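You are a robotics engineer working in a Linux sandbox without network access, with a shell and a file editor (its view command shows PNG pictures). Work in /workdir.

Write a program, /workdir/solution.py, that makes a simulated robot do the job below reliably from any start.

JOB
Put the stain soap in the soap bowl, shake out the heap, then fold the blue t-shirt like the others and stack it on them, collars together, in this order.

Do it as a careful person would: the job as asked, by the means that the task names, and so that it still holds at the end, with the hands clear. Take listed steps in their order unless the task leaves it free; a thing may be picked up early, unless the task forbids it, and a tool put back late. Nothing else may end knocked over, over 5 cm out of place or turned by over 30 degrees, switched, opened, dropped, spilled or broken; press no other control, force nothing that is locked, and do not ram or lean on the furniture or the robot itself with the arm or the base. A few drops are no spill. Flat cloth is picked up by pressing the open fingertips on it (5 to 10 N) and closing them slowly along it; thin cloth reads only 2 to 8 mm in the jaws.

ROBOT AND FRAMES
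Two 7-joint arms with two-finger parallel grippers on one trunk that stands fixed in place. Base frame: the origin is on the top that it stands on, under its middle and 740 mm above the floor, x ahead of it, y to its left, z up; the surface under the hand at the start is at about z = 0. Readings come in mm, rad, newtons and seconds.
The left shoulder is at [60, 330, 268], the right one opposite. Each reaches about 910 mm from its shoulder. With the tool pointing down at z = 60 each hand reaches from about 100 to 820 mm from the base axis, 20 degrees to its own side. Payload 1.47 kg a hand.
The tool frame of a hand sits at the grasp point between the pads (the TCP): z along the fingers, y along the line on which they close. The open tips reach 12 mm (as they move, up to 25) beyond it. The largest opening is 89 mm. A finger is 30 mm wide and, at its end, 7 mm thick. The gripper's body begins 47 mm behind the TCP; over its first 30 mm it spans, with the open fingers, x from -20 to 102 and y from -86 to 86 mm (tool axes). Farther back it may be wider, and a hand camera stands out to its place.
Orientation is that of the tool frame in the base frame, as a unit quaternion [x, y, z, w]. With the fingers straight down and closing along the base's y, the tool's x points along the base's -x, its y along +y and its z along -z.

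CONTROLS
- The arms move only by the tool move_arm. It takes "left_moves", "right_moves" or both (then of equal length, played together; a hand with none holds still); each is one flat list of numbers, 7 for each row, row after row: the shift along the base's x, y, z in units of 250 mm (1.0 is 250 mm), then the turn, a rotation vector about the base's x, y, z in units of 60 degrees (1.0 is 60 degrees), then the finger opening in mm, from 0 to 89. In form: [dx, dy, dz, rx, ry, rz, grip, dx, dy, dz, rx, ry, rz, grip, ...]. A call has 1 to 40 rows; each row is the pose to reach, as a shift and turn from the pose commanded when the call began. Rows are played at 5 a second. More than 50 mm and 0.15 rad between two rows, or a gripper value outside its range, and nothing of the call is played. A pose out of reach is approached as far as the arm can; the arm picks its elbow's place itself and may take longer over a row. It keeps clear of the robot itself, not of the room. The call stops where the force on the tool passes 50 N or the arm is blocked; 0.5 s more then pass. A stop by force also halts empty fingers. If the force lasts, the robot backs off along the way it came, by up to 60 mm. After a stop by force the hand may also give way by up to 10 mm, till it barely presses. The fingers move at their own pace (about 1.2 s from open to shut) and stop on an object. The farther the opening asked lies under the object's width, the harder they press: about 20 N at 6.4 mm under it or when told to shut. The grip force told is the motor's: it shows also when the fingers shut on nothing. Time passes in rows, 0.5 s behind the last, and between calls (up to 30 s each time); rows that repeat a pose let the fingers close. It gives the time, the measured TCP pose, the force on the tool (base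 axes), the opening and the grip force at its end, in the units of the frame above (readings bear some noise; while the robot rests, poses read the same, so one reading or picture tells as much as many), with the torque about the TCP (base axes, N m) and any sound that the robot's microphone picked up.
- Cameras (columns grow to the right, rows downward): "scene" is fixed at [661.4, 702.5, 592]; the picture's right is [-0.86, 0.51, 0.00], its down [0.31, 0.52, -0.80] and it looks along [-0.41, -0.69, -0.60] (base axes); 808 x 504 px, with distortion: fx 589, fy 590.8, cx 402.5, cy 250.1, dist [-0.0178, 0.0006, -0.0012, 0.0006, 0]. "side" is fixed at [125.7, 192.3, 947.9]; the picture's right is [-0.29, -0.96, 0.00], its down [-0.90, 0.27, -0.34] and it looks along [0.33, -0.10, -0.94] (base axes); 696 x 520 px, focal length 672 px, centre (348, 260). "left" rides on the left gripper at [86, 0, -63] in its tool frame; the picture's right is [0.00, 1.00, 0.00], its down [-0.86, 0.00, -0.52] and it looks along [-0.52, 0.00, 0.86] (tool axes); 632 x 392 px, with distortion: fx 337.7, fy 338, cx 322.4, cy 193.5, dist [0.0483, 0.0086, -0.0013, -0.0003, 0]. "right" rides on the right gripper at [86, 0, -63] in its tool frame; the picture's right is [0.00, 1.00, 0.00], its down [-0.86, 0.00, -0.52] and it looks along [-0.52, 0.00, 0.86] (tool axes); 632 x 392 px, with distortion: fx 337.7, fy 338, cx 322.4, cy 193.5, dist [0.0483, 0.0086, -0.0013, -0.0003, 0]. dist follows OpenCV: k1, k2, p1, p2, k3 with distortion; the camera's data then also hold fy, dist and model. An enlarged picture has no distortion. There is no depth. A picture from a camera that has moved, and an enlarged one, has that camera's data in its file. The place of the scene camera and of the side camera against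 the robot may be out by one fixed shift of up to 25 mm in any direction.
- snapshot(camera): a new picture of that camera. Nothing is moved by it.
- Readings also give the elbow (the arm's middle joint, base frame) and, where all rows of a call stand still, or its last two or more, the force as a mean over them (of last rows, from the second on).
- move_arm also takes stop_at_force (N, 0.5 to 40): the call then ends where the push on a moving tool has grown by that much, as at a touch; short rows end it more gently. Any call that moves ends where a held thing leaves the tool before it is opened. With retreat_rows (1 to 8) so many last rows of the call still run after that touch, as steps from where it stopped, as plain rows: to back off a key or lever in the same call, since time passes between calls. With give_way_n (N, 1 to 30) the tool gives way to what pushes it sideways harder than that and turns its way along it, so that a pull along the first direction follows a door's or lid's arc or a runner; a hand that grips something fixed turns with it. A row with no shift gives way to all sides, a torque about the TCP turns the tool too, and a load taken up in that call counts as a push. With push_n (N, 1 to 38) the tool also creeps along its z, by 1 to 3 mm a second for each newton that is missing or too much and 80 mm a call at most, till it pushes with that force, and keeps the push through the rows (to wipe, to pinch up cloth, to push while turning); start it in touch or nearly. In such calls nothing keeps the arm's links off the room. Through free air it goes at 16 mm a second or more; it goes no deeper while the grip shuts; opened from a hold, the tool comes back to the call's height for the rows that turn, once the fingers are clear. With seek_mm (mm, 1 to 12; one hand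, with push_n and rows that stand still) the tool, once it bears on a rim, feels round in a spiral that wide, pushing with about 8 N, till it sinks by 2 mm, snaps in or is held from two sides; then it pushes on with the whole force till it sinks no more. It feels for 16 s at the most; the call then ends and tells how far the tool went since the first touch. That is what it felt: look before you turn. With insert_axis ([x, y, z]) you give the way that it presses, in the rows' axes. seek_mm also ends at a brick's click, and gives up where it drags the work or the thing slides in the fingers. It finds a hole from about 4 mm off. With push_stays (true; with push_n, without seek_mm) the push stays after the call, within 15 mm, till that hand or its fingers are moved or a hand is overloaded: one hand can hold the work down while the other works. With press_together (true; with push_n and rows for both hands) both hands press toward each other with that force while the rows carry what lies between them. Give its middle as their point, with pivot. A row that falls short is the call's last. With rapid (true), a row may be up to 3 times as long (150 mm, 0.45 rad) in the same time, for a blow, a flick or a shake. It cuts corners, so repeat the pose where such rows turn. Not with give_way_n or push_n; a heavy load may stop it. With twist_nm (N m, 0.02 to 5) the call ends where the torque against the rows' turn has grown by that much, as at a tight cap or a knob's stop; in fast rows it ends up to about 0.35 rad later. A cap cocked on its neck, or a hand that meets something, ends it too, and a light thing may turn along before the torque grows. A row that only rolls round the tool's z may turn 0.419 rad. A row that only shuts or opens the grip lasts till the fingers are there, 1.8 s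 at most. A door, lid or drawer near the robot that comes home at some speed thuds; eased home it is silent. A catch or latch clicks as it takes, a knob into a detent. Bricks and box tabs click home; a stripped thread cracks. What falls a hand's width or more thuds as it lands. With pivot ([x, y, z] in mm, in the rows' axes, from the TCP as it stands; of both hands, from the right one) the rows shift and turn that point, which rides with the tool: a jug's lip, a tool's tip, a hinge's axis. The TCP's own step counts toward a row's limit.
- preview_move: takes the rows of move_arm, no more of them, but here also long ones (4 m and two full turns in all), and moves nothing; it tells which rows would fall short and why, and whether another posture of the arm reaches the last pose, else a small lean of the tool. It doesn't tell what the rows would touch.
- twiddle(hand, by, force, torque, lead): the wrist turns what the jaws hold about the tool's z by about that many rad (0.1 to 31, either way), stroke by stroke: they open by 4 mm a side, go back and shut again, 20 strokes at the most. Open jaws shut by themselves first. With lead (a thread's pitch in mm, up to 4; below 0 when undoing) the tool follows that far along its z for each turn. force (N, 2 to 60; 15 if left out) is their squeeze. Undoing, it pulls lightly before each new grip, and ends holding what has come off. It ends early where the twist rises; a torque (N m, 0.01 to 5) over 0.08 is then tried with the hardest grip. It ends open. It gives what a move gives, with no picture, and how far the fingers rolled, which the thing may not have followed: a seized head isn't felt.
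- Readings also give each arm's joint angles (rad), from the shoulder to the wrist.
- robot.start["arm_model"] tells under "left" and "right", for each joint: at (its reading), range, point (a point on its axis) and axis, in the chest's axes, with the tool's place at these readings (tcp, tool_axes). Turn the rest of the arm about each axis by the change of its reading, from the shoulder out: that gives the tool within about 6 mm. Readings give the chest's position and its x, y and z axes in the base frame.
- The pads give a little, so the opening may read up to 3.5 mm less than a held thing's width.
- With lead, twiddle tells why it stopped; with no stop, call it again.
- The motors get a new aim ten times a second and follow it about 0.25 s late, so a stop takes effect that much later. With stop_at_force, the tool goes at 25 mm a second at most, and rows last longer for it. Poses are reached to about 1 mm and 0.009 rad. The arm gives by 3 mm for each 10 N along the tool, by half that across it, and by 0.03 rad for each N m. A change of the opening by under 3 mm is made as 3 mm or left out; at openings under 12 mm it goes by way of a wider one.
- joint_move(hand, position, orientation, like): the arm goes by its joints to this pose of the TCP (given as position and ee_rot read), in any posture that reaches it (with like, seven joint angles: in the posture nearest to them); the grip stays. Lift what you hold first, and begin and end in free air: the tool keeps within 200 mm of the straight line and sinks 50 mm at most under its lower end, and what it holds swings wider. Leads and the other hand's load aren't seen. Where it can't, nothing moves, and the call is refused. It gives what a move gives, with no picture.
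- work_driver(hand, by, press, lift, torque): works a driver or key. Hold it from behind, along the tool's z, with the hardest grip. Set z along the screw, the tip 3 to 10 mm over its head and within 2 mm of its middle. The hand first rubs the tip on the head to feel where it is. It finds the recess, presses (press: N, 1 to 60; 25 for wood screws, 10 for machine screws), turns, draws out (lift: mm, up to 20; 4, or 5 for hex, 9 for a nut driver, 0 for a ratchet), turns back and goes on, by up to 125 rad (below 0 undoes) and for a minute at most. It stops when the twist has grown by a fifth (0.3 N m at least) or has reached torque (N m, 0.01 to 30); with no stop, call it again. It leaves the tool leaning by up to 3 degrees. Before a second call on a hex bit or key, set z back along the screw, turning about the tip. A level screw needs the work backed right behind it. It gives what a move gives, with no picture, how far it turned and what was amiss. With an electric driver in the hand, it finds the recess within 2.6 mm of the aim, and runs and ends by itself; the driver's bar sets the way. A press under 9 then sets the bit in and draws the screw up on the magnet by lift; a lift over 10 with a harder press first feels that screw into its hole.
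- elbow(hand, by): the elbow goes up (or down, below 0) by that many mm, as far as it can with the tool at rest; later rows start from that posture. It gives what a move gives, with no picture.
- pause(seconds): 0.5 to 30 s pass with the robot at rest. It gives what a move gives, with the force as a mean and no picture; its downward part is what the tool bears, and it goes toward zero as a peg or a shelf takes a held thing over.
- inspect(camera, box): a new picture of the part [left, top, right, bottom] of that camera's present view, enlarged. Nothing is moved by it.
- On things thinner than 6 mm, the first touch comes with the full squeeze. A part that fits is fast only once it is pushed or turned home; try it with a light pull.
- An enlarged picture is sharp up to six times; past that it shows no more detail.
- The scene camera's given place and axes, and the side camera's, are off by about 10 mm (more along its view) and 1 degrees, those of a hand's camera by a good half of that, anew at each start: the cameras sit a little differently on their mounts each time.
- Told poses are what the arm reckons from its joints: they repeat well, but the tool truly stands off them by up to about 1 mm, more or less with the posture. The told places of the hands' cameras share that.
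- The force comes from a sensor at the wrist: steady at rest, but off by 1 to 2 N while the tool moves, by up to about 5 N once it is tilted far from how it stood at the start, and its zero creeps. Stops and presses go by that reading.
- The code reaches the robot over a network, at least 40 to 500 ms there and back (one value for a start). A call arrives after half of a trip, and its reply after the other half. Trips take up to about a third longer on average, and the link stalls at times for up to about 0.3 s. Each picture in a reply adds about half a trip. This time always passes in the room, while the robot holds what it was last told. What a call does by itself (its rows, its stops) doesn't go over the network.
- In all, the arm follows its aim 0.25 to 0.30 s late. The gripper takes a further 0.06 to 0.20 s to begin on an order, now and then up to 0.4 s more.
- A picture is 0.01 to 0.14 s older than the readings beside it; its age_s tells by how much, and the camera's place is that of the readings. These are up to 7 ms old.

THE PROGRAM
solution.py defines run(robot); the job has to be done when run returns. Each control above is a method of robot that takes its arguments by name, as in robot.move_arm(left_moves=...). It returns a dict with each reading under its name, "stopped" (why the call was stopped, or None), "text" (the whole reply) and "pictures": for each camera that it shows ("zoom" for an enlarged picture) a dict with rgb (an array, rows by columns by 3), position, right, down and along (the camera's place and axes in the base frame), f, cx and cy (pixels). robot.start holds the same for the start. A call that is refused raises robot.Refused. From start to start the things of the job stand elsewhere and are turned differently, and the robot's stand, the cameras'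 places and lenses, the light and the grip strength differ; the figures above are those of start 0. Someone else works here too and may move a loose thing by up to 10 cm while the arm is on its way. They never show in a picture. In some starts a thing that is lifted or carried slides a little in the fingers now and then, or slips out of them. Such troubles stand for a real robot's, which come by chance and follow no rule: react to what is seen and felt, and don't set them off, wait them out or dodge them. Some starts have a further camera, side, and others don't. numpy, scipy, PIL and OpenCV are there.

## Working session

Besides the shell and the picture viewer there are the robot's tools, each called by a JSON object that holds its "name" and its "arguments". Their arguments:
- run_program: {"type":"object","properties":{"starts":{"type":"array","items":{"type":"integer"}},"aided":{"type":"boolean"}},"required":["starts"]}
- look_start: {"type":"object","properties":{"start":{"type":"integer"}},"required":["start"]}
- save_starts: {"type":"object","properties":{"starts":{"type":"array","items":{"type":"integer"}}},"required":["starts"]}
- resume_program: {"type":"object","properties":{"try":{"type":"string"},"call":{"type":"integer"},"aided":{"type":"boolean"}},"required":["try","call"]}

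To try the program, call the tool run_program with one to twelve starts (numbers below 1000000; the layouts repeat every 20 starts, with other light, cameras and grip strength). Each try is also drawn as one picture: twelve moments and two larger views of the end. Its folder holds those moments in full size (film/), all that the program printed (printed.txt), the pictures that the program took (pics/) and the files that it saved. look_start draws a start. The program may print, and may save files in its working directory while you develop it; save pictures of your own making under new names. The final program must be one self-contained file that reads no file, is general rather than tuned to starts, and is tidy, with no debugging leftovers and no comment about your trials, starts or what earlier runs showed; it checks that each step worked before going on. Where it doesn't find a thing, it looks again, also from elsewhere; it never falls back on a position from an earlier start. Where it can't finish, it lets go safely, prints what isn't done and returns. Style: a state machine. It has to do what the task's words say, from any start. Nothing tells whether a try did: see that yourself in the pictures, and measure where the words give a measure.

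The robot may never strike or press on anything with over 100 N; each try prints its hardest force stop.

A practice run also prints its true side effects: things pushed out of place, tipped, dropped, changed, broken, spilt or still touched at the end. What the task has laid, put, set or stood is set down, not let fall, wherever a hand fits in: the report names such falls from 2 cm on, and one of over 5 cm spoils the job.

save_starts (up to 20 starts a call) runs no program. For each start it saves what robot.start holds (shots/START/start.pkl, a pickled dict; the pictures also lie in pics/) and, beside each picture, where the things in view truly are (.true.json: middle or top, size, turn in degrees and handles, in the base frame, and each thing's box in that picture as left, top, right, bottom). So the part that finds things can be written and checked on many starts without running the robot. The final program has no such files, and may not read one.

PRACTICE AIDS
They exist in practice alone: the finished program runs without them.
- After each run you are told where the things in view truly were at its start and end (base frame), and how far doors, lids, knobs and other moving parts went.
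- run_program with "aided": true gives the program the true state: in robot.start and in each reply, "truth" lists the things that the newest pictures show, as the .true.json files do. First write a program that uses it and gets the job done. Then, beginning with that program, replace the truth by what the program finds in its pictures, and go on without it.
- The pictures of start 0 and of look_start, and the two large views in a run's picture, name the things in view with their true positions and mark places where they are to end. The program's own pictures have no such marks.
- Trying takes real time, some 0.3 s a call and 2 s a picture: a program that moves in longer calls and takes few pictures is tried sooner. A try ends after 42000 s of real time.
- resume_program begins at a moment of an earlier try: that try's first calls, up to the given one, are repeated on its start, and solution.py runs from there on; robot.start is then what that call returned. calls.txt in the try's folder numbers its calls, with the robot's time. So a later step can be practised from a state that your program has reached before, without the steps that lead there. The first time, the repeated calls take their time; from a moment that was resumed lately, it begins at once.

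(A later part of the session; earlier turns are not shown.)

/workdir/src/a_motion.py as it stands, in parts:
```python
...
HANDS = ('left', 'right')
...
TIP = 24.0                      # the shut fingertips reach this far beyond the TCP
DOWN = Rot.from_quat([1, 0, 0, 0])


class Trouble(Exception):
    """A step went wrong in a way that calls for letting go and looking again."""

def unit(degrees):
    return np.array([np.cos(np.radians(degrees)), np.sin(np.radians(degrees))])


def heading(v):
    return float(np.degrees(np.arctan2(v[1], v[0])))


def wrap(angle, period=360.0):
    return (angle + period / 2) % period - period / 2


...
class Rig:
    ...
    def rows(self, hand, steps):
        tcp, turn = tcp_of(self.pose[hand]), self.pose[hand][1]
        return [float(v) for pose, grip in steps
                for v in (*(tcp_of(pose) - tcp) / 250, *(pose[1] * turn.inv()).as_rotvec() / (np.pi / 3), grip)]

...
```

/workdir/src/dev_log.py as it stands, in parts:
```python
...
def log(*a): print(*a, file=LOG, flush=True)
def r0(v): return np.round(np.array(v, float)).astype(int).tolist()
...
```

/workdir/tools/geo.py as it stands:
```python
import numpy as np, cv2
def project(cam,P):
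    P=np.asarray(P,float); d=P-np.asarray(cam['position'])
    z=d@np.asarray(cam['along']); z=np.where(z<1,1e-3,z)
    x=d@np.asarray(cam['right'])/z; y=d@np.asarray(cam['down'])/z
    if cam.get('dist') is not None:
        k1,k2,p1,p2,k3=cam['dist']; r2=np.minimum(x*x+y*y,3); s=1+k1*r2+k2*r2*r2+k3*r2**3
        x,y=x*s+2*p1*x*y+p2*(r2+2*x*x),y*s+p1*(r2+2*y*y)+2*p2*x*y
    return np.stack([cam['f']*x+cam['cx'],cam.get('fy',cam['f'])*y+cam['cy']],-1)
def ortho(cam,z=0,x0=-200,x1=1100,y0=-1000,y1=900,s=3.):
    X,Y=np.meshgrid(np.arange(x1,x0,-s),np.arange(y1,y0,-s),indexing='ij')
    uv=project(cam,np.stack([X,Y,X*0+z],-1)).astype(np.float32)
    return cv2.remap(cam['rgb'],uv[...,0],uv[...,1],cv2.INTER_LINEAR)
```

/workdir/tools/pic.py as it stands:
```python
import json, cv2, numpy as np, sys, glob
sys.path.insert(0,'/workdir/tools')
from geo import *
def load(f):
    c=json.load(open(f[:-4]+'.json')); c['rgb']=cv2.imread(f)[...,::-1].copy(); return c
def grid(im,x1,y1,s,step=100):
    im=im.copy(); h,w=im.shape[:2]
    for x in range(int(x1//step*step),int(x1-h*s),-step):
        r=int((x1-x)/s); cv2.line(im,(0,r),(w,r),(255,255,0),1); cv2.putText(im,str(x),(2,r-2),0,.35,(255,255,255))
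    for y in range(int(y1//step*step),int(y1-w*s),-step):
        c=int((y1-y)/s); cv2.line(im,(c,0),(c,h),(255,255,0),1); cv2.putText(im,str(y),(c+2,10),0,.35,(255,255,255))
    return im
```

View /workdir/view/all_scene.jpg

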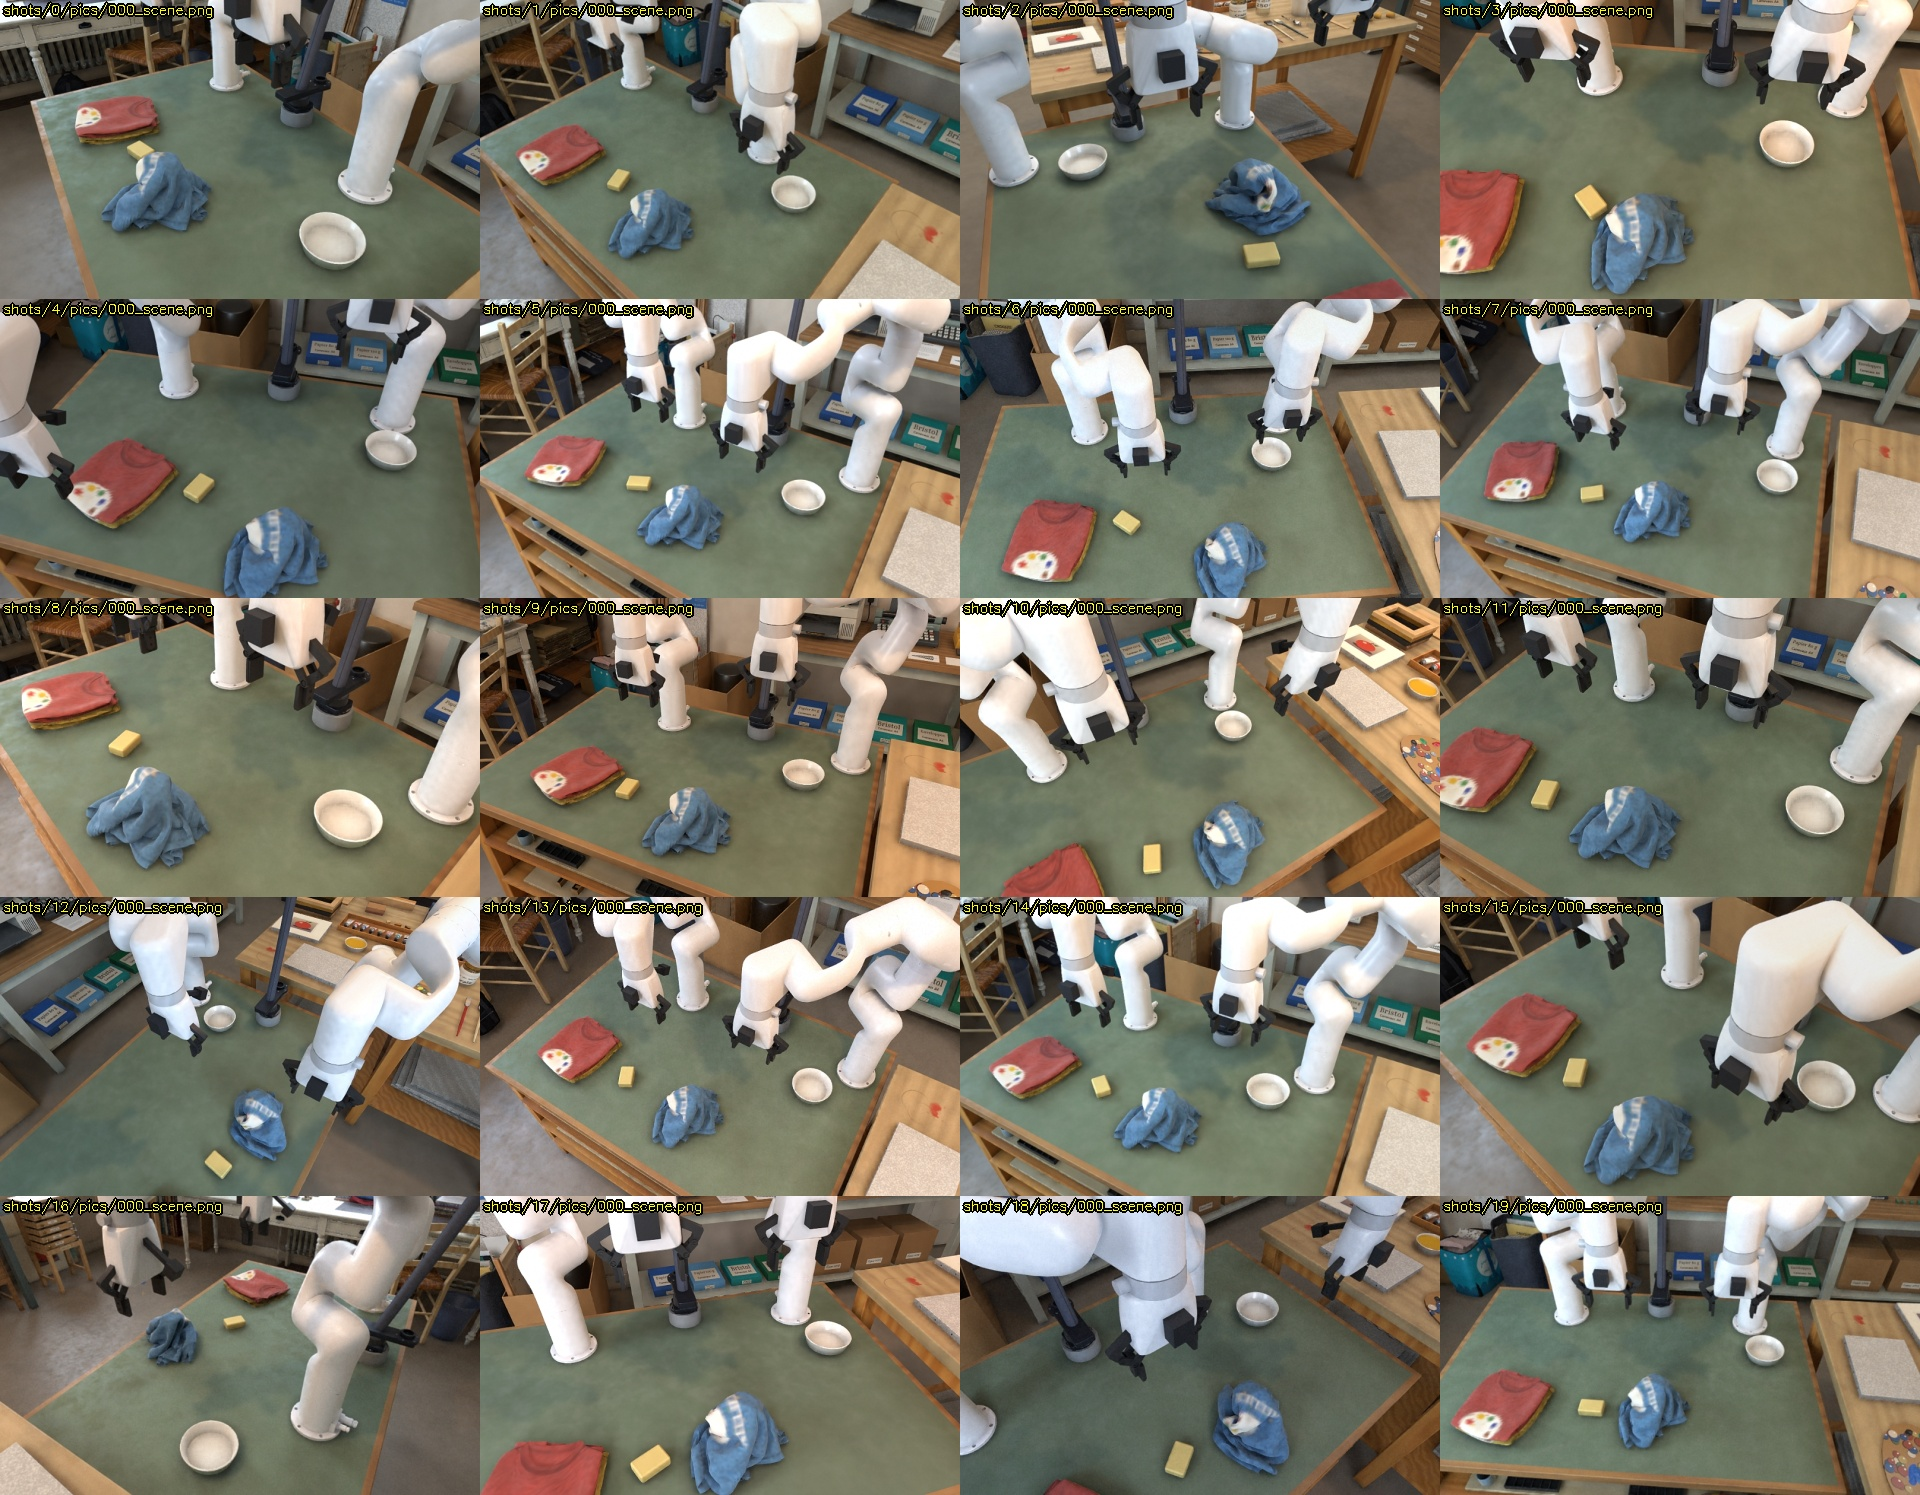

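```bash
mkdir -p /workdir/dev && cd /workdir && cat > dev/cal1.py <<'E'
import sys,time,itertools; sys.path.insert(0,'tools')
from pic import *
from scipy.optimize import least_squares
from scipy.spatial.transform import Rotation as Rot
def norm(v): return np.linalg.norm(v,axis=-1)
def rays(c,uv):
    K=np.array([[c['f'],0,c['cx']],[0,c.get('fy',c['f']),c['cy']],[0,0,1.]])
    p=cv2.undistortPoints(np.array(uv,float).reshape(-1,1,2),K,np.array(c.get('dist') or [0]*5,float))[:,0]
    p=np.c_[p,np.ones(len(p))]; return p/norm(p)[:,None]
def frame(c): return np.array([c['right'],c['down'],c['along']]).T
def meet(o1,d1,o2,d2):
    n=np.cross(d1,d2); s=norm(n); n=n/s[:,None]; b=o2-o1
    t1=(np.cross(b,d2)*n).sum(1)/s; t2=(np.cross(b,d1)*n).sum(1)/s
    return (o1+t1[:,None]*d1+o2+t2[:,None]*d2)/2,(b*n).sum(1),s
def calib(V,H,verbose=True):
    sift=cv2.SIFT_create(1500,contrastThreshold=.004); F=[]
    for c in V:
        g=cv2.cvtColor(c['rgb'],cv2.COLOR_RGB2GRAY); k,d=sift.detectAndCompute(g,None); uv=np.array([p.pt for p in k])
        col=cv2.blur(c['rgb'],(9,9))[uv[:,1].astype(int),uv[:,0].astype(int)].astype(float)
        F.append((rays(c,uv),np.sqrt(d/d.sum(1,keepdims=True)),(col[:,1]>col[:,0]*1.03)&(col[:,1]>col[:,2]*1.03)))
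    M=[]
    for i,j in itertools.combinations(range(len(V)),2):
        S=F[i][1]@F[j][1].T; b=S.argmax(1); top=np.sort(S,1)[:,-2:]; a=np.nonzero((1-top[:,1]<.7*(1-top[:,0]))&(S.argmax(0)[b]==np.arange(len(b))))[0]; b=b[a]
        P,e,s=meet(np.array(V[i]['position']),F[i][0][a]@frame(V[i]).T,np.array(V[j]['position']),F[j][0][b]@frame(V[j]).T)
        ok=(abs(e)<30)&(P[:,2]>-60)&(P[:,2]<160)&(s>.12)&(norm(P[:,:2])<1200)
        M+=[np.r_[i,j,F[i][0][x],F[j][0][y],F[i][2][x]&F[j][2][y]] for x,y in zip(a[ok],b[ok])]
    M=np.array(M); I,J=M[:,0].astype(int),M[:,1].astype(int); flat=M[:,8]>0
    R=np.array([frame(c) for c in V]); T=np.array([c['position'] for c in V]); H=np.array(H)
    def poses(x):
        x=x.reshape(2,6); return R@Rot.from_rotvec(x[H,:3]*.01).as_matrix(),T+(R@(x[H,3:,None]*5))[...,0]
    def res(x):
        r,t=poses(x); P,e,s=meet(t[I],(r[I]@M[:,2:5,None])[...,0],t[J],(r[J]@M[:,5:8,None])[...,0])
        return np.r_[e,(P[:,2]*s)[flat],x]
    x=np.zeros(12); r0=res(x)
    for sc in (4,1.5): x=least_squares(res,x,loss='cauchy',f_scale=sc).x
    r=res(x)
    if verbose: print(len(M),flat.sum(),'med',np.median(abs(r0[:len(M)])).round(2),'->',np.median(abs(r[:len(M)])).round(2),np.median(abs(r[len(M):-12])).round(2),x.round(1))
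    return x.reshape(2,6)
def fixed(c,x):
    R=frame(c); r=R@Rot.from_rotvec(x[:3]*.01).as_matrix(); c=dict(c); c['position']=np.array(c['position'])+R@x[3:]*5; c['right'],c['down'],c['along']=r.T; return c
if __name__=='__main__':
    out={}
    for d in sorted(glob.glob('runs/008_start*')):
        fs=[f for f in sorted(glob.glob(d+'/pics/*.png')) if 'left' in f or 'right' in f][2:10]
        V=[load(f) for f in fs]; H=[int('right' in f) for f in fs]; t=time.time(); print(d[-8:],end=' '); x=calib(V,H); out[d]=x.tolist()
    json.dump(out,open('dev/cal008.json','w')); print(time.time()-t)
E
python3 dev/cal1.py
```

```text
_start23 429 50 med 6.34 -> 0.7 2.8 [-0.8  0.8 -0.4  0.9 -0.8 -1.2 -0.7  0.6  0.5 -0.9 -0.   1.8]
_start25 527 121 med 7.24 -> 0.75 1.69 [-0.  -0.5  0.4  0.1 -0.1  2.5  0.1  1.2 -0.1  0.6 -0.4  0.2]
start259 508 87 med 5.73 -> 1.03 2.34 [-0.1 -1.7 -0.8  0.1 -0.7 -1.  -0.1  0.4  0.7 -0.7  1.  -1. ]
_start26 462 78 med 8.7 -> 0.84 2.46 [-1.  -1.4 -0.5 -0.2 -0.   1.1 -0.4  0.3 -0.9 -1.5 -0.9 -0.1]
_start27 373 58 med 5.46 -> 1.01 1.86 [ 0.4 -0.7  0.3  0.2  0.3  1.7 -0.7  1.3  0.1 -0.4 -0.5  1.9]
_start28 410 37 med 5.38 -> 1.06 1.65 [-1.3  0.8  0.1  0.8  0.7  0.8 -0.7 -0.2  0.1 -0.5  0.7  0.3]
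_start29 529 95 med 4.67 -> 0.66 2.55 [ 0.7  0.6  0.7 -0.7 -0.4  1.6  0.3 -0.9 -0.9 -0.3 -0.5  0.7]
_start30 771 109 med 3.16 -> 0.8 2.09 [-0.1  0.6  1.5  0.4 -0.4  0.6 -0.2  1.2 -0.6 -1.5 -0.4 -0.7]
_start31 545 31 med 2.65 -> 0.62 8.61 [ 0.7 -0.6  0.5  0.3  0.   1.2 -0.8 -1.2  0.3  0.2 -0.8  0.1]
_start33 569 30 med 5.61 -> 0.62 2.06 [ 0.4 -0.2  1.  -0.6  0.3  2.1  0.1  0.9 -0.9  0.8 -0.3 -1.3]
_start34 599 62 med 7.3 -> 0.67 2.94 [-0.4 -1.3  0.1 -0.  -0.8 -1.1  0.2 -0.1 -0.1  2.1 -0.3  1.2]
_start35 405 87 med 5.88 -> 1.09 3.84 [-1.2 -0.4 -0.1 -0.5 -0.5  2.3  0.4  0.3 -0.1  0.7 -0.5  1.3]
0.7107815742492676
```

```bash
cd /workdir && cat > dev/mos.py <<'E'
import sys; sys.path.insert(0,'dev'); from cal1 import *
C=json.load(open('dev/cal008.json')); rows=[]
for n in sys.argv[1:]:
    d='runs/008_start'+n; fs=[f for f in sorted(glob.glob(d+'/pics/*.png')) if 'left' in f or 'right' in f][2:10]
    V=[fixed(load(f),np.array(C[d])[int('right' in f)]) for f in fs]
    rows.append(np.hstack([cv2.resize(v['rgb'],(474,294)) for v in V[:4]])); rows.append(np.hstack([cv2.resize(v['rgb'],(474,294)) for v in V[4:]]))
cv2.imwrite('view/m.jpg',np.vstack(rows)[...,::-1])
E
python3 dev/mos.py 25 31
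```

```text
(no output)
```

View /workdir/view/m.jpg

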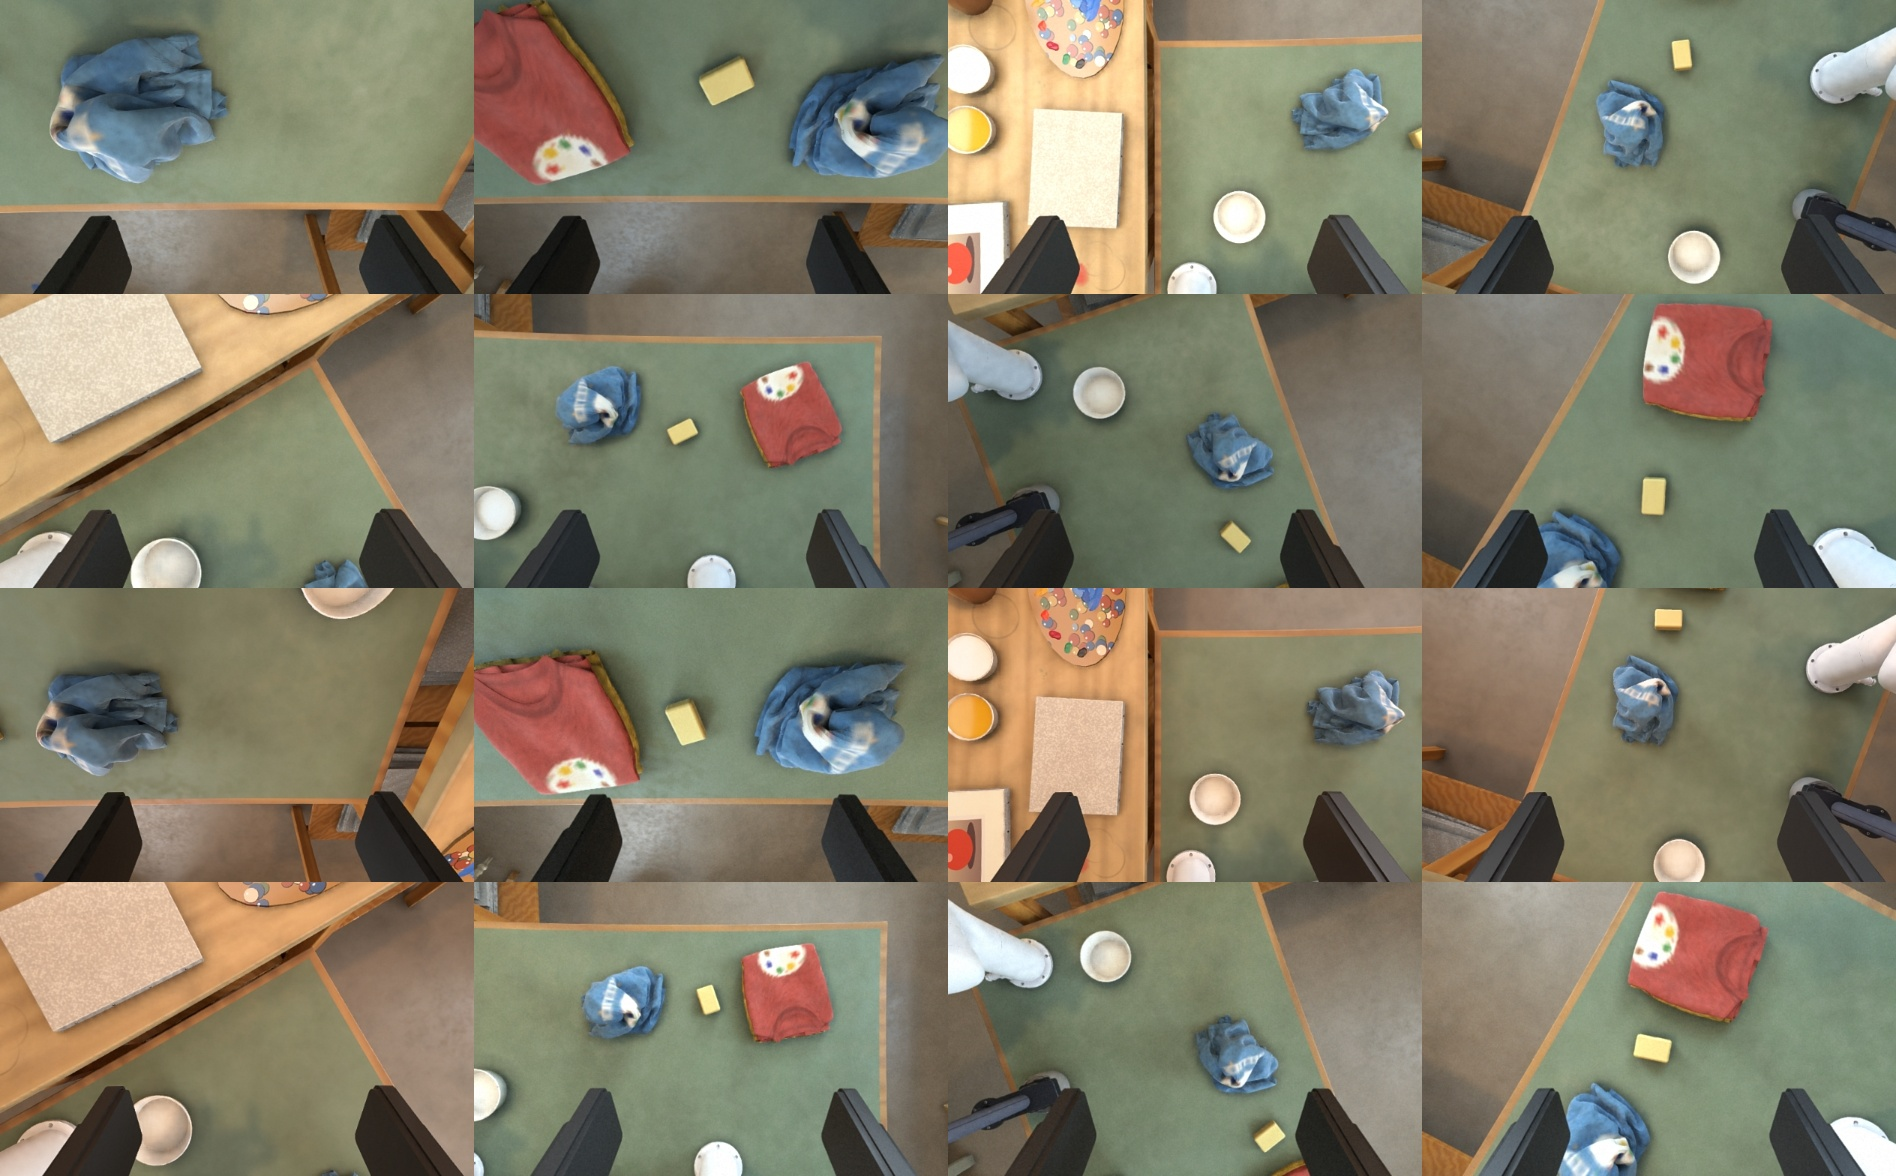

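```bash
cd /workdir && cat > dev/chroma.py <<'E'
import sys; sys.path.insert(0,'dev'); from cal1 import *
C=json.load(open('dev/cal008.json'))
def tones(rgb):
    f=np.log(cv2.GaussianBlur(rgb.astype(np.float32),(0,0),.8)+6); return np.dstack([f[...,1],f[...,0]-f[...,1],f[...,2]-f[...,1]])
for d in C:
    T={t['name']:t for k in (6,13) for t in json.load(open(d+'/truth_%03d.json'%k))}
    fs=[f for f in sorted(glob.glob(d+'/pics/*.png')) if 'left' in f or 'right' in f][2:10]
    for i in (2,3,5,6):
        f=fs[i]; c=fixed(load(f),np.array(C[d])[int('right' in f)]); t=tones(c['rgb'])
        def samp(P):
            uv=project(c,P).round().astype(int); ok=(uv>=0).all(1)&(uv[:,0]<t.shape[1])&(uv[:,1]<t.shape[0]*.7); return t[uv[ok,1],uv[ok,0]]
        X,Y=np.meshgrid(np.arange(150,600,10),np.arange(-350,350,10)); tb=np.median(samp(np.c_[X.ravel(),Y.ravel(),0*X.ravel()]),0)
        s='%s %d tab %s'%(d[-3:],i,tb.round(2))
        for nm,key,r,z in(('blue','blue painting t-shirt',80,20),('red','folded red t-shirt',60,41),('soap','stain soap',15,25),('bowl','soap bowl',50,20)):
            if key not in T: continue
            a=np.random.rand(200)*6.3; P=np.c_[np.cos(a)*r+T[key]['centre'][0],np.sin(a)*r+T[key]['centre'][1],a*0+z]; v=samp(P)
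            if len(v)>150: s+=' %s %s'%(nm,(np.median(v,0)-tb).round(2))
        if i in(3,5): print(s)
E
python3 dev/chroma.py
```

```text
t23 3 tab [ 4.78 -0.07 -0.21] blue [-0.21 -0.15  0.34] soap [ 0.51  0.2  -0.24]
t23 5 tab [ 4.75 -0.03 -0.23] blue [-0.19 -0.19  0.37] red [-0.46  0.78  0.09] soap [ 0.49  0.18 -0.24]
t25 3 tab [ 4.97 -0.09 -0.21] blue [-0.15 -0.17  0.36] soap [ 0.49  0.18 -0.22]
t25 5 tab [ 4.93 -0.09 -0.19] blue [-0.07 -0.21  0.38] red [-0.46  0.77  0.09] soap [ 0.46  0.17 -0.23]
259 3 tab [ 4.86 -0.09 -0.17] blue [-0.2  -0.18  0.38] soap [ 0.51  0.21 -0.25]
259 5 tab [ 4.82 -0.06 -0.15] blue [-0.14 -0.23  0.4 ] red [-0.43  0.79  0.08] soap [ 0.5   0.2  -0.25]
t26 3 tab [ 4.89 -0.08 -0.2 ] blue [-0.19 -0.16  0.37] soap [ 0.49  0.2  -0.23]
t26 5 tab [ 4.88 -0.12 -0.16] blue [-0.14 -0.2   0.38] red [-0.4   0.79  0.09] soap [ 0.53  0.18 -0.23]
t27 3 tab [ 4.75 -0.08 -0.17] blue [-0.2  -0.16  0.35] soap [ 0.49  0.21 -0.25]
t27 5 tab [ 4.85 -0.12 -0.17] blue [-0.1  -0.2   0.37] red [-0.48  0.78  0.09] soap [ 0.49  0.19 -0.24]
t28 3 tab [ 4.88 -0.08 -0.14] blue [-0.15 -0.18  0.37] soap [ 0.48  0.19 -0.24]
t28 5 tab [ 4.91 -0.02 -0.2 ] blue [-0.1  -0.22  0.38] red [-0.52  0.79  0.07] soap [ 0.44  0.18 -0.24]
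t29 3 tab [ 4.71 -0.12 -0.16] blue [-0.09 -0.18  0.37] soap [ 0.48  0.21 -0.24]
t29 5 tab [ 4.89 -0.16 -0.11] blue [-0.21 -0.21  0.38] red [-0.49  0.8   0.08] soap [ 0.46  0.2  -0.24]
t30 3 tab [ 4.9  -0.05 -0.2 ] blue [-0.15 -0.16  0.35] soap [ 0.5   0.19 -0.24]
t30 5 tab [ 4.86 -0.07 -0.18] blue [-0.17 -0.19  0.39] red [-0.5   0.79  0.08] soap [ 0.46  0.18 -0.23]
t31 3 tab [ 4.89 -0.01 -0.24] blue [-0.22 -0.15  0.35] soap [ 0.53  0.15 -0.19]
t31 5 tab [ 5.02 -0.08 -0.21] blue [-0.04 -0.22  0.4 ] red [-0.46  0.76  0.1 ] soap [ 0.49  0.12 -0.19]
t33 3 tab [ 4.71 -0.1  -0.17] blue [-0.18 -0.17  0.35] soap [ 0.56  0.2  -0.25]
t33 5 tab [ 4.78 -0.01 -0.24] blue [-0.21 -0.2   0.38] red [-0.48  0.78  0.08] soap [ 0.47  0.18 -0.24]
t34 3 tab [ 5.06 -0.06 -0.16] blue [-0.2  -0.18  0.37] soap [ 0.45  0.11 -0.23]
t34 5 tab [ 4.9  -0.05 -0.17] blue [-0.19 -0.2   0.37] red [-0.44  0.78  0.08] soap [ 0.47  0.17 -0.23]
t35 3 tab [ 4.91 -0.11 -0.16] blue [-0.15 -0.16  0.35] soap [ 0.49  0.18 -0.21]
t35 5 tab [ 4.93 -0.09 -0.14] blue [-0.19 -0.21  0.38] red [-0.47  0.77  0.09] soap [ 0.46  0.16 -0.21]
```

```bash
cd /workdir && cat > src/b_sight.py <<'E'


class Patch:
    """A top-down raster of a level plane; rows run along `angle`, columns to its left."""

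    def __init__(self, centre, half, step, angle=0.0):
        self.step, self.axes = step, np.array([unit(angle), unit(angle + 90)])
        half = np.broadcast_to(half, 2)
        self.shape = tuple(int(2 * h / step) + 1 for h in half)
        self.corner = np.array(centre[:2], float) - half @ self.axes
        self.xy = self.world(np.moveaxis(np.indices(self.shape), 0, -1))

    def world(self, cells):
        return self.corner + self.step * np.asarray(cells, float) @ self.axes

    def read(self, image, xy):
        """The image's values at base-frame points."""
        cells = np.moveaxis((xy - self.corner) @ self.axes.T / self.step, -1, 0)
        return ndimage.map_coordinates(image.astype(np.float32), cells, order=1, mode='nearest')

    def disc(self, radius):
        size = 2 * int(round(radius / self.step)) + 1
        return cv2.getStructuringElement(cv2.MORPH_ELLIPSE, (size, size))

    def morph(self, mask, operation, radius):
        return cv2.morphologyEx(mask.astype(np.uint8), operation, self.disc(radius)) > 0

    def depth(self, mask):
        """Distance from the mask's border in mm: positive inside, negative outside."""
        inner, outer = (cv2.distanceTransform(m.astype(np.uint8), cv2.DIST_L2, 5) for m in (mask, ~mask))
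        return np.where(mask, inner - .5, .5 - outer) * self.step

    def blobs(self, mask, least):
        """The connected parts of the mask with at least that area, largest first."""
        count, labels, stats, _ = cv2.connectedComponentsWithStats(mask.astype(np.uint8))
        areas = stats[:, cv2.CC_STAT_AREA] * self.step ** 2
        return [labels == k for k in sorted(range(1, count), key=lambda k: -areas[k]) if areas[k] >= least]

    def area(self, mask):
        return mask.sum() * self.step ** 2

    def outline(self, mask):
        contours = cv2.findContours(mask.astype(np.uint8), cv2.RETR_EXTERNAL, cv2.CHAIN_APPROX_NONE)[0]
        return self.world(max(contours, key=len)[:, 0, ::-1])

    def hull(self, mask):
        filled = np.zeros(self.shape, np.uint8)
        return cv2.fillConvexPoly(filled, cv2.convexHull(cv2.findNonZero(mask.astype(np.uint8))), 1) > 0


class Box:
    """A rectangle on the table: its length lies along the heading `angle`."""

    def __init__(self, centre, angle, length, width):
        self.centre, self.angle, self.length, self.width = np.array(centre, float), angle, length, width
        self.axes = np.array([unit(angle), unit(angle + 90)])

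    @classmethod
    def around(cls, points):
        centre, (a, b), angle = cv2.minAreaRect(points.astype(np.float32))
        return cls(centre, angle, a, b) if a > b else cls(centre, angle + 90, b, a)

    def point(self, along, across):
        return self.centre + np.array([along, across]) @ self.axes

    def local(self, xy):
        return (xy - self.centre) @ self.axes.T

    def outside(self, xy):
        """Distance of points from the rectangle, negative inside."""
        over = abs(self.local(xy)) - [self.length / 2, self.width / 2]
        return norm(np.maximum(over, 0)) + np.minimum(over.max(-1), 0)


class View:
    """A picture of a hand camera. Its colours are read as log ratios against the table's green."""

    def __init__(self, hand, picture, opening):
        self.hand, self.rgb = hand, np.ascontiguousarray(picture['rgb'])
        self.lens = np.array([[picture['f'], 0, picture['cx']], [0, picture.get('fy', picture['f']), picture['cy']], [0, 0, 1]])
        self.dist = np.array(picture.get('dist') or [0] * 5, float)
        self.told = np.array([picture[k] for k in ('right', 'down', 'along')]).T, np.array(picture['position'])
        self.frame, self.position = self.told
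        red, green, blue = np.moveaxis(np.log(cv2.GaussianBlur(self.rgb.astype(np.float32), (0, 0), .7) + 6), -1, 0)
        self.tones = np.dstack([green, red - green, blue - green])
        self.clear = np.ones(self.rgb.shape[:2], np.uint8)
        for side in (1, -1):
            finger = np.array([(x, side * y, z) for x in (-20, 22) for z, wide in ((24, 16), (-35, 50))
                               for y in (opening / 2 - 8, opening / 2 + wide)]) - [86, 0, -63]
            pixels = self.pixels(finger @ np.array([[0, 1, 0], [-.86, 0, -.52], [-.52, 0, .86]]).T)
            cv2.fillConvexPoly(self.clear, cv2.convexHull(pixels.astype(np.int32)), 0)

    def pixels(self, local):
        depth = np.maximum(local[..., 2], 1e-3)
        x, y = np.clip(local[..., 0] / depth, -3, 3), np.clip(local[..., 1] / depth, -3, 3)
        k1, k2, p1, p2, k3 = self.dist
        r2 = np.minimum(x * x + y * y, 1.5)
        gain = 1 + k1 * r2 + k2 * r2 ** 2 + k3 * r2 ** 3
        bent = np.stack([x * gain + 2 * p1 * x * y + p2 * (r2 + 2 * x * x), y * gain + p1 * (r2 + 2 * y * y) + 2 * p2 * x * y], -1)
        return (bent * np.diag(self.lens)[:2] + self.lens[:2, 2]).astype(np.float32)

    def rays(self, pixels):
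        flat = cv2.undistortPoints(np.array(pixels, float).reshape(-1, 1, 2), self.lens, self.dist)[:, 0]
        rays = np.c_[flat, np.ones(len(flat))]
        return rays / norm(rays)[:, None]

    def mount(self, error):
        """Corrects the told camera pose by a turn and a shift in the camera's own axes."""
        frame, position = self.told
        self.frame, self.position = frame @ Rot.from_rotvec(error[:3]).as_matrix(), position + frame @ error[3:]

    def onto(self, patch, z, image):
        pixels = self.pixels((np.dstack([patch.xy, np.full(patch.shape, z)]) - self.position) @ self.frame)
        return cv2.remap(image, pixels, None, cv2.INTER_LINEAR)

    def table_tones(self):
        patch = Patch((380, 0), (260, 380), 8)
        tones = self.onto(patch, 0, self.tones)[self.onto(patch, 0, self.clear) > 0]
        return tones[(tones[:, 1] < .12) & (tones[:, 1] > -.24) & (tones[:, 2] < -.04) & (tones[:, 2] > -.42)]

    def balance(self, green):
        """Takes the camera's cast and this picture's exposure out of the tones."""
        tones = self.table_tones()
        level = tones[norm(tones[:, 1:] - green[1:]) < .06, 0]
        self.tones = self.tones - np.float32([np.median(level) if len(level) > 40 else green[0], *green[1:]])

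    def colours(self, patch, z):
        """Masks of the colours of the job's things on the plane at height z."""
        seen = self.onto(patch, z, self.clear) > 0
        light, red, blue = np.moveaxis(self.onto(patch, z, self.tones), -1, 0)
        masks = dict(green=(np.hypot(red + .02, blue - .02) < .11) & (abs(light) < .6),
                     blue=(blue - .6 * red > .25) & (red < .04) & (blue > .12),
                     red=(red > .45) & (blue > -.14),
                     yellow=(light > .15) & (blue - .5 * red < -.17) & (red < .33),
                     white=(light > .27) & (blue > .02) & (red > -.08) & (red < .3), seen=seen)
        return {name: mask & seen for name, mask in masks.items()}


def mount_errors(views):
    """How each hand camera sits on its mount, from features that several pictures share."""
    sift, features, matches = cv2.SIFT_create(1500, contrastThreshold=.004), [], []
    for view in views:
        keys, looks = sift.detectAndCompute(cv2.cvtColor(view.rgb, cv2.COLOR_RGB2GRAY), view.clear)
        pixels = np.array([k.pt for k in keys])
        plain = cv2.erode((norm(view.tones[..., 1:]) < .13).astype(np.uint8), np.ones((9, 9)))
        features.append((view.rays(pixels), np.sqrt(looks / looks.sum(1, keepdims=True)), plain[tuple(pixels.T[::-1].astype(int))] > 0))
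    for i, j in itertools.combinations(range(len(views)), 2):
        alike = features[i][1] @ features[j][1].T
        best, (second, first) = alike.argmax(1), np.sort(alike, 1)[:, -2:].T
        for a in np.flatnonzero((1 - first < .7 * (1 - second)) & (alike.argmax(0)[best] == np.arange(len(best)))):
            matches.append([i, j, *features[i][0][a], *features[j][0][best[a]], features[i][2][a] & features[j][2][best[a]]])
    matches = np.array(matches).reshape(-1, 9)
    frames, positions = (np.array([view.told[k] for view in views]) for k in (0, 1))
    which, spread = [HANDS.index(view.hand) for view in views], np.repeat([.01, 5.0], 3)

    def meet(x):
        errors = (x.reshape(2, 6) * spread)[which]
        frame, position = frames @ Rot.from_rotvec(errors[:, :3]).as_matrix(), positions + (frames @ errors[:, 3:, None])[..., 0]
        i, j = matches[:, :2].T.astype(int)
        a, b = (frame[i] @ matches[:, 2:5, None])[..., 0], (frame[j] @ matches[:, 5:8, None])[..., 0]
        across, base = np.cross(a, b), position[j] - position[i]
        sine = np.maximum(norm(across), 1e-6)
        reach = (np.cross(base, b) * across).sum(1) / sine ** 2
        return (base * across).sum(1) / sine, position[i, 2] + reach * a[:, 2], sine

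    def misfit(x):
        miss, height, sine = meet(x)
        return np.r_[miss, (height * sine)[matches[:, 8] > 0], 1.5 * x]

    x = np.zeros(12)
    miss, height, sine = meet(x)
    matches = matches[(abs(miss) < 30) & (height > -60) & (height < 160) & (sine > .12)]
    for scale in (4, 1.5):
        x = least_squares(misfit, x, loss='cauchy', f_scale=scale).x
    return dict(zip(HANDS, x.reshape(2, 6) * spread))


def find_table(views):
    patch = Patch((500, 0), (900, 1300), 8)
    green = sum(patch.morph(view.colours(patch, 0)['green'], cv2.MORPH_OPEN, 16) for view in views) > 0
    table = Box.around(patch.outline(patch.blobs(green, 0)[0]))
    return Box(table.centre, table.angle, table.length + 20, table.width + 20)


def sightings(views, patch, z, colour, least, table):
    """Blobs of a colour on the table that a view shows whole, each with how steeply it is seen."""
    for view in views:
        colours = view.colours(patch, z)
        hidden = patch.morph(~colours['seen'], cv2.MORPH_DILATE, 6)
        for blob in patch.blobs(patch.morph(colours[colour], cv2.MORPH_OPEN, 4), least):
            centre = patch.xy[blob].mean(0)
            if table.outside(centre) < -20 and not (blob & hidden).any():
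                yield blob, colours, norm(centre - view.position[:2]) / view.position[2] + view.position[2] / 2000


def find_bowl(views, patch, table):
    """The centre of the round white rim, or None."""
    found = []
    for blob, _, slant in sightings(views, patch, BOWL_HEIGHT, 'white', 4000, table):
        centre, radius = cv2.minEnclosingCircle(patch.outline(blob).astype(np.float32))
        if abs(radius - BOWL_RADIUS) < 7 and patch.area(patch.hull(blob)) > .88 * np.pi * radius ** 2:
            found.append((slant, centre))
    return np.array(min(found)[1]) if found else None


def find_soap(views, patch, table, z=0.0):
    found = []
    for blob, _, slant in sightings(views, patch, z + SOAP[2] / 2, 'yellow', 1500, table):
        box = Box.around(patch.outline(blob))
        if .85 * SOAP[0] < box.length < 1.4 * SOAP[0] and .8 * SOAP[1] < box.width < 1.6 * SOAP[1]:
            found.append((slant, box))
    return min(found, key=lambda f: f[0])[1] if found else None


def square_up(patch, mask, angle):
    """The rectangle along the middle parts of a roughly rectangular mask's four sides."""
    outline, centre = patch.outline(mask), patch.xy[mask].mean(0)
    for _ in range(3):
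        axes = np.array([unit(angle), unit(angle + 90)])
        local, half = (outline - centre) @ axes.T, 2 * abs((patch.xy[mask] - centre) @ axes.T).mean(0)
        sides, tilts = {}, []
        for k, sign in itertools.product((0, 1), (1, -1)):
            side = local[(sign * local[:, k] > 0) & (abs(local[:, 1 - k]) < .75 * half[1 - k])]
            sides[k, sign] = np.median(side[:, k]) + sign * patch.step / 2
            tilts.append((2 * k - 1) * np.degrees(np.arctan(np.polyfit(side[:, 1 - k], side[:, k], 1)[0])))
        centre = centre + np.array([sides[k, 1] + sides[k, -1] for k in (0, 1)]) / 2 @ axes
        angle += np.mean(tilts)
    return Box(centre, angle, *(sides[k, 1] - sides[k, -1] for k in (0, 1)))


def find_pile(views, patch, table):
    """The top shirt of the pile, its length heading from the collar to the end that shows the print."""
    found = []
    for blob, colours, slant in sightings(views, patch, PILE_HEIGHT - 6, 'red', 20000, table):
        shirt = patch.hull(blob)
        box, motif = Box.around(patch.outline(shirt)), colours['white'] & shirt
        if 150 < box.width and box.length < 300 and patch.area(motif) > 1000:
            toward = heading(patch.xy[motif].mean(0) - box.centre)
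            found.append((slant, square_up(patch, shirt, toward + wrap(box.angle - toward, 90))))
    return min(found, key=lambda f: f[0])[1] if found else None
E
python3 - <<'E'
import re
s=open('/workdir/src/a_motion.py').read()
s=s.replace("from scipy.optimize","from scipy import ndimage\nfrom scipy.optimize")
s=s.replace("DOWN = Rot.from_quat([1, 0, 0, 0])\n","DOWN = Rot.from_quat([1, 0, 0, 0])\nSOAP = (70.0, 45.0, 25.0)\nBOWL_RADIUS, BOWL_HEIGHT = 63.0, 35.0\nPILE_HEIGHT = 41.0\n")
open('/workdir/src/a_motion.py','w').write(s)
E
cat > dev/lib.py <<'E'
import sys,time,json,glob,os,re,pickle; sys.path.insert(0,'/workdir/tools')
from pic import load
for _f in ('a_motion','b_sight','c_cloth'):
    if os.path.exists(f'/workdir/src/{_f}.py'): exec(compile(open(f'/workdir/src/{_f}.py').read(),_f+'.py','exec'))
def r0(v,k=0): return np.round(np.array(v,float),k).tolist() if k else np.round(np.array(v,float)).astype(int).tolist()
def handpics(d): return [f for f in sorted(glob.glob(d+'/pics/*.png')) if 'left' in f or 'right' in f]
def mk(f,op=89): return View('left' if 'left' in f else 'right',load(f),op)
class Run:
    def __init__(s,d,sl=slice(2,10)):
        s.d=d; s.V=[mk(f) for f in handpics(d)[sl]]
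        s.green={h:np.median(np.concatenate([v.table_tones() for v in s.V if v.hand==h]),0) for h in HANDS}
        for v in s.V: v.balance(s.green[v.hand])
        c=d+'/mount.pkl'
        if not os.path.exists(c): pickle.dump(mount_errors(s.V),open(c,'wb'))
        s.err=pickle.load(open(c,'rb'))
        for v in s.V: v.mount(s.err[v.hand])
        s.table=find_table(s.V)
    def view(s,f,op=89):
        if isinstance(f,int): f=glob.glob(s.d+'/pics/%03d_*.png'%f)[0]
        v=mk(f,op); v.balance(s.green[v.hand]); v.mount(s.err[v.hand]); return v
def show(patch,img): return np.ascontiguousarray(img[::-1,::-1])
def px(patch,xy):
    c=(np.array(xy)-patch.corner)@patch.axes.T/patch.step; return np.stack([patch.shape[1]-1-c[...,1],patch.shape[0]-1-c[...,0]],-1).round().astype(np.int32)
def sheet(I,cols,out):
    H=max(i.shape[0] for i in I); W=max(i.shape[1] for i in I); I=[np.pad(i,((0,H-i.shape[0]),(0,W-i.shape[1]),(0,0))) for i in I]
    I=I+[I[0]*0]*(-len(I)%cols); cv2.imwrite(out,np.vstack([np.hstack(I[i:i+cols]) for i in range(0,len(I),cols)])[...,::-1])
def label(im,t,y=16): cv2.putText(im,t,(4,y),0,.5,(0,0,0),3); cv2.putText(im,t,(4,y),0,.5,(255,255,255),1); return im
def drawbox(im,patch,b,col=(255,255,0)): cv2.polylines(im,[px(patch,[b.point(a*b.length/2,c*b.width/2) for a,c in((1,1),(1,-1),(-1,-1),(-1,1))])],True,col,1)
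E
cat > dev/t_survey.py <<'E'
exec(open('/workdir/dev/lib.py').read()); I=[]
for d in sorted(glob.glob('runs/008_start*')):
    if os.path.exists(d+'/mount.pkl'): os.remove(d+'/mount.pkl')
    t=time.time(); R=Run(d); T={t['name']:t for k in (1,2,6,8,10,13,15,17) for t in json.load(open(d+'/truth_%03d.json'%k))}
    p=Patch(R.table.centre,(R.table.length/2,R.table.width/2),2.5,R.table.angle); V=R.V[2:]
    b=find_bowl(V,p,R.table); s=find_soap(V,p,R.table); pl=find_pile(V,p,R.table); red=T['folded red t-shirt']; tb=Box(red['centre'][:2],red['yaw']-90,244,215)
    print(d[-3:],'tab',r0([*R.table.centre,R.table.angle,R.table.length,R.table.width]),'bowl',r0(b-T['soap bowl']['centre'][:2],1),'soap',r0([*(s.centre-T['stain soap']['centre'][:2]),wrap(s.angle-T['stain soap']['yaw'],180),s.length,s.width]),'pile',r0([*tb.local(pl.centre),pl.angle-tb.angle,pl.length,pl.width],1),'z',r0([R.err[h][5] for h in HANDS]),round(time.time()-t,1))
    q=Patch(pl.centre,150,.8,pl.angle); im=show(q,R.V[7].onto(q,35,R.V[7].rgb)); drawbox(im,q,pl); drawbox(im,q,tb,(0,255,255)); I.append(im)
sheet(I[:8],4,'view/m.jpg')
E
python3 dev/t_survey.py
```

```text
t23 tab [300, -172, 90, 1172, 780] bowl [0.2, 1.2] soap [1, 0, -1, 69, 44] pile [-1.5, 0.7, -1.1, 227.0, 203.3] z [-8, 8] 1.4
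t25 tab [300, -176, 90, 1180, 780] bowl [-2.3, 1.8] soap [0, 2, 0, 70, 44] pile [-1.1, 0.4, -1.2, 228.9, 204.5] z [13, 1] 1.3
259 tab [300, -72, 90, 1180, 780] bowl [-1.4, -0.6] soap [3, -2, 1, 67, 42] pile [-2.0, 1.5, -0.7, 228.8, 205.3] z [-5, -5] 1.3
t26 tab [300, -76, 90, 1172, 780] bowl [-0.9, -0.4] soap [1, 1, -1, 71, 46] pile [-1.1, 1.2, -0.2, 227.6, 205.4] z [5, -2] 1.2Traceback (most recent call last):
  File "/workdir/dev/t_survey.py", line 7, in <module>
    print(d[-3:],'tab',r0([*R.table.centre,R.table.angle,R.table.length,R.table.width]),'bowl',r0(b-T['soap bowl']['centre'][:2],1),'soap',r0([*(s.centre-T['stain soap']['centre'][:2]),wrap(s.angle-T['stain soap']['yaw'],180),s.length,s.width]),'pile',r0([*tb.local(pl.centre),pl.angle-tb.angle,pl.length,pl.width],1),'z',r0([R.err[h][5] for h in HANDS]),round(time.time()-t,1))
                                                                                                                                                                                                                                                                          ^^^^^^^^^
AttributeError: 'NoneType' object has no attribute 'centre'
```

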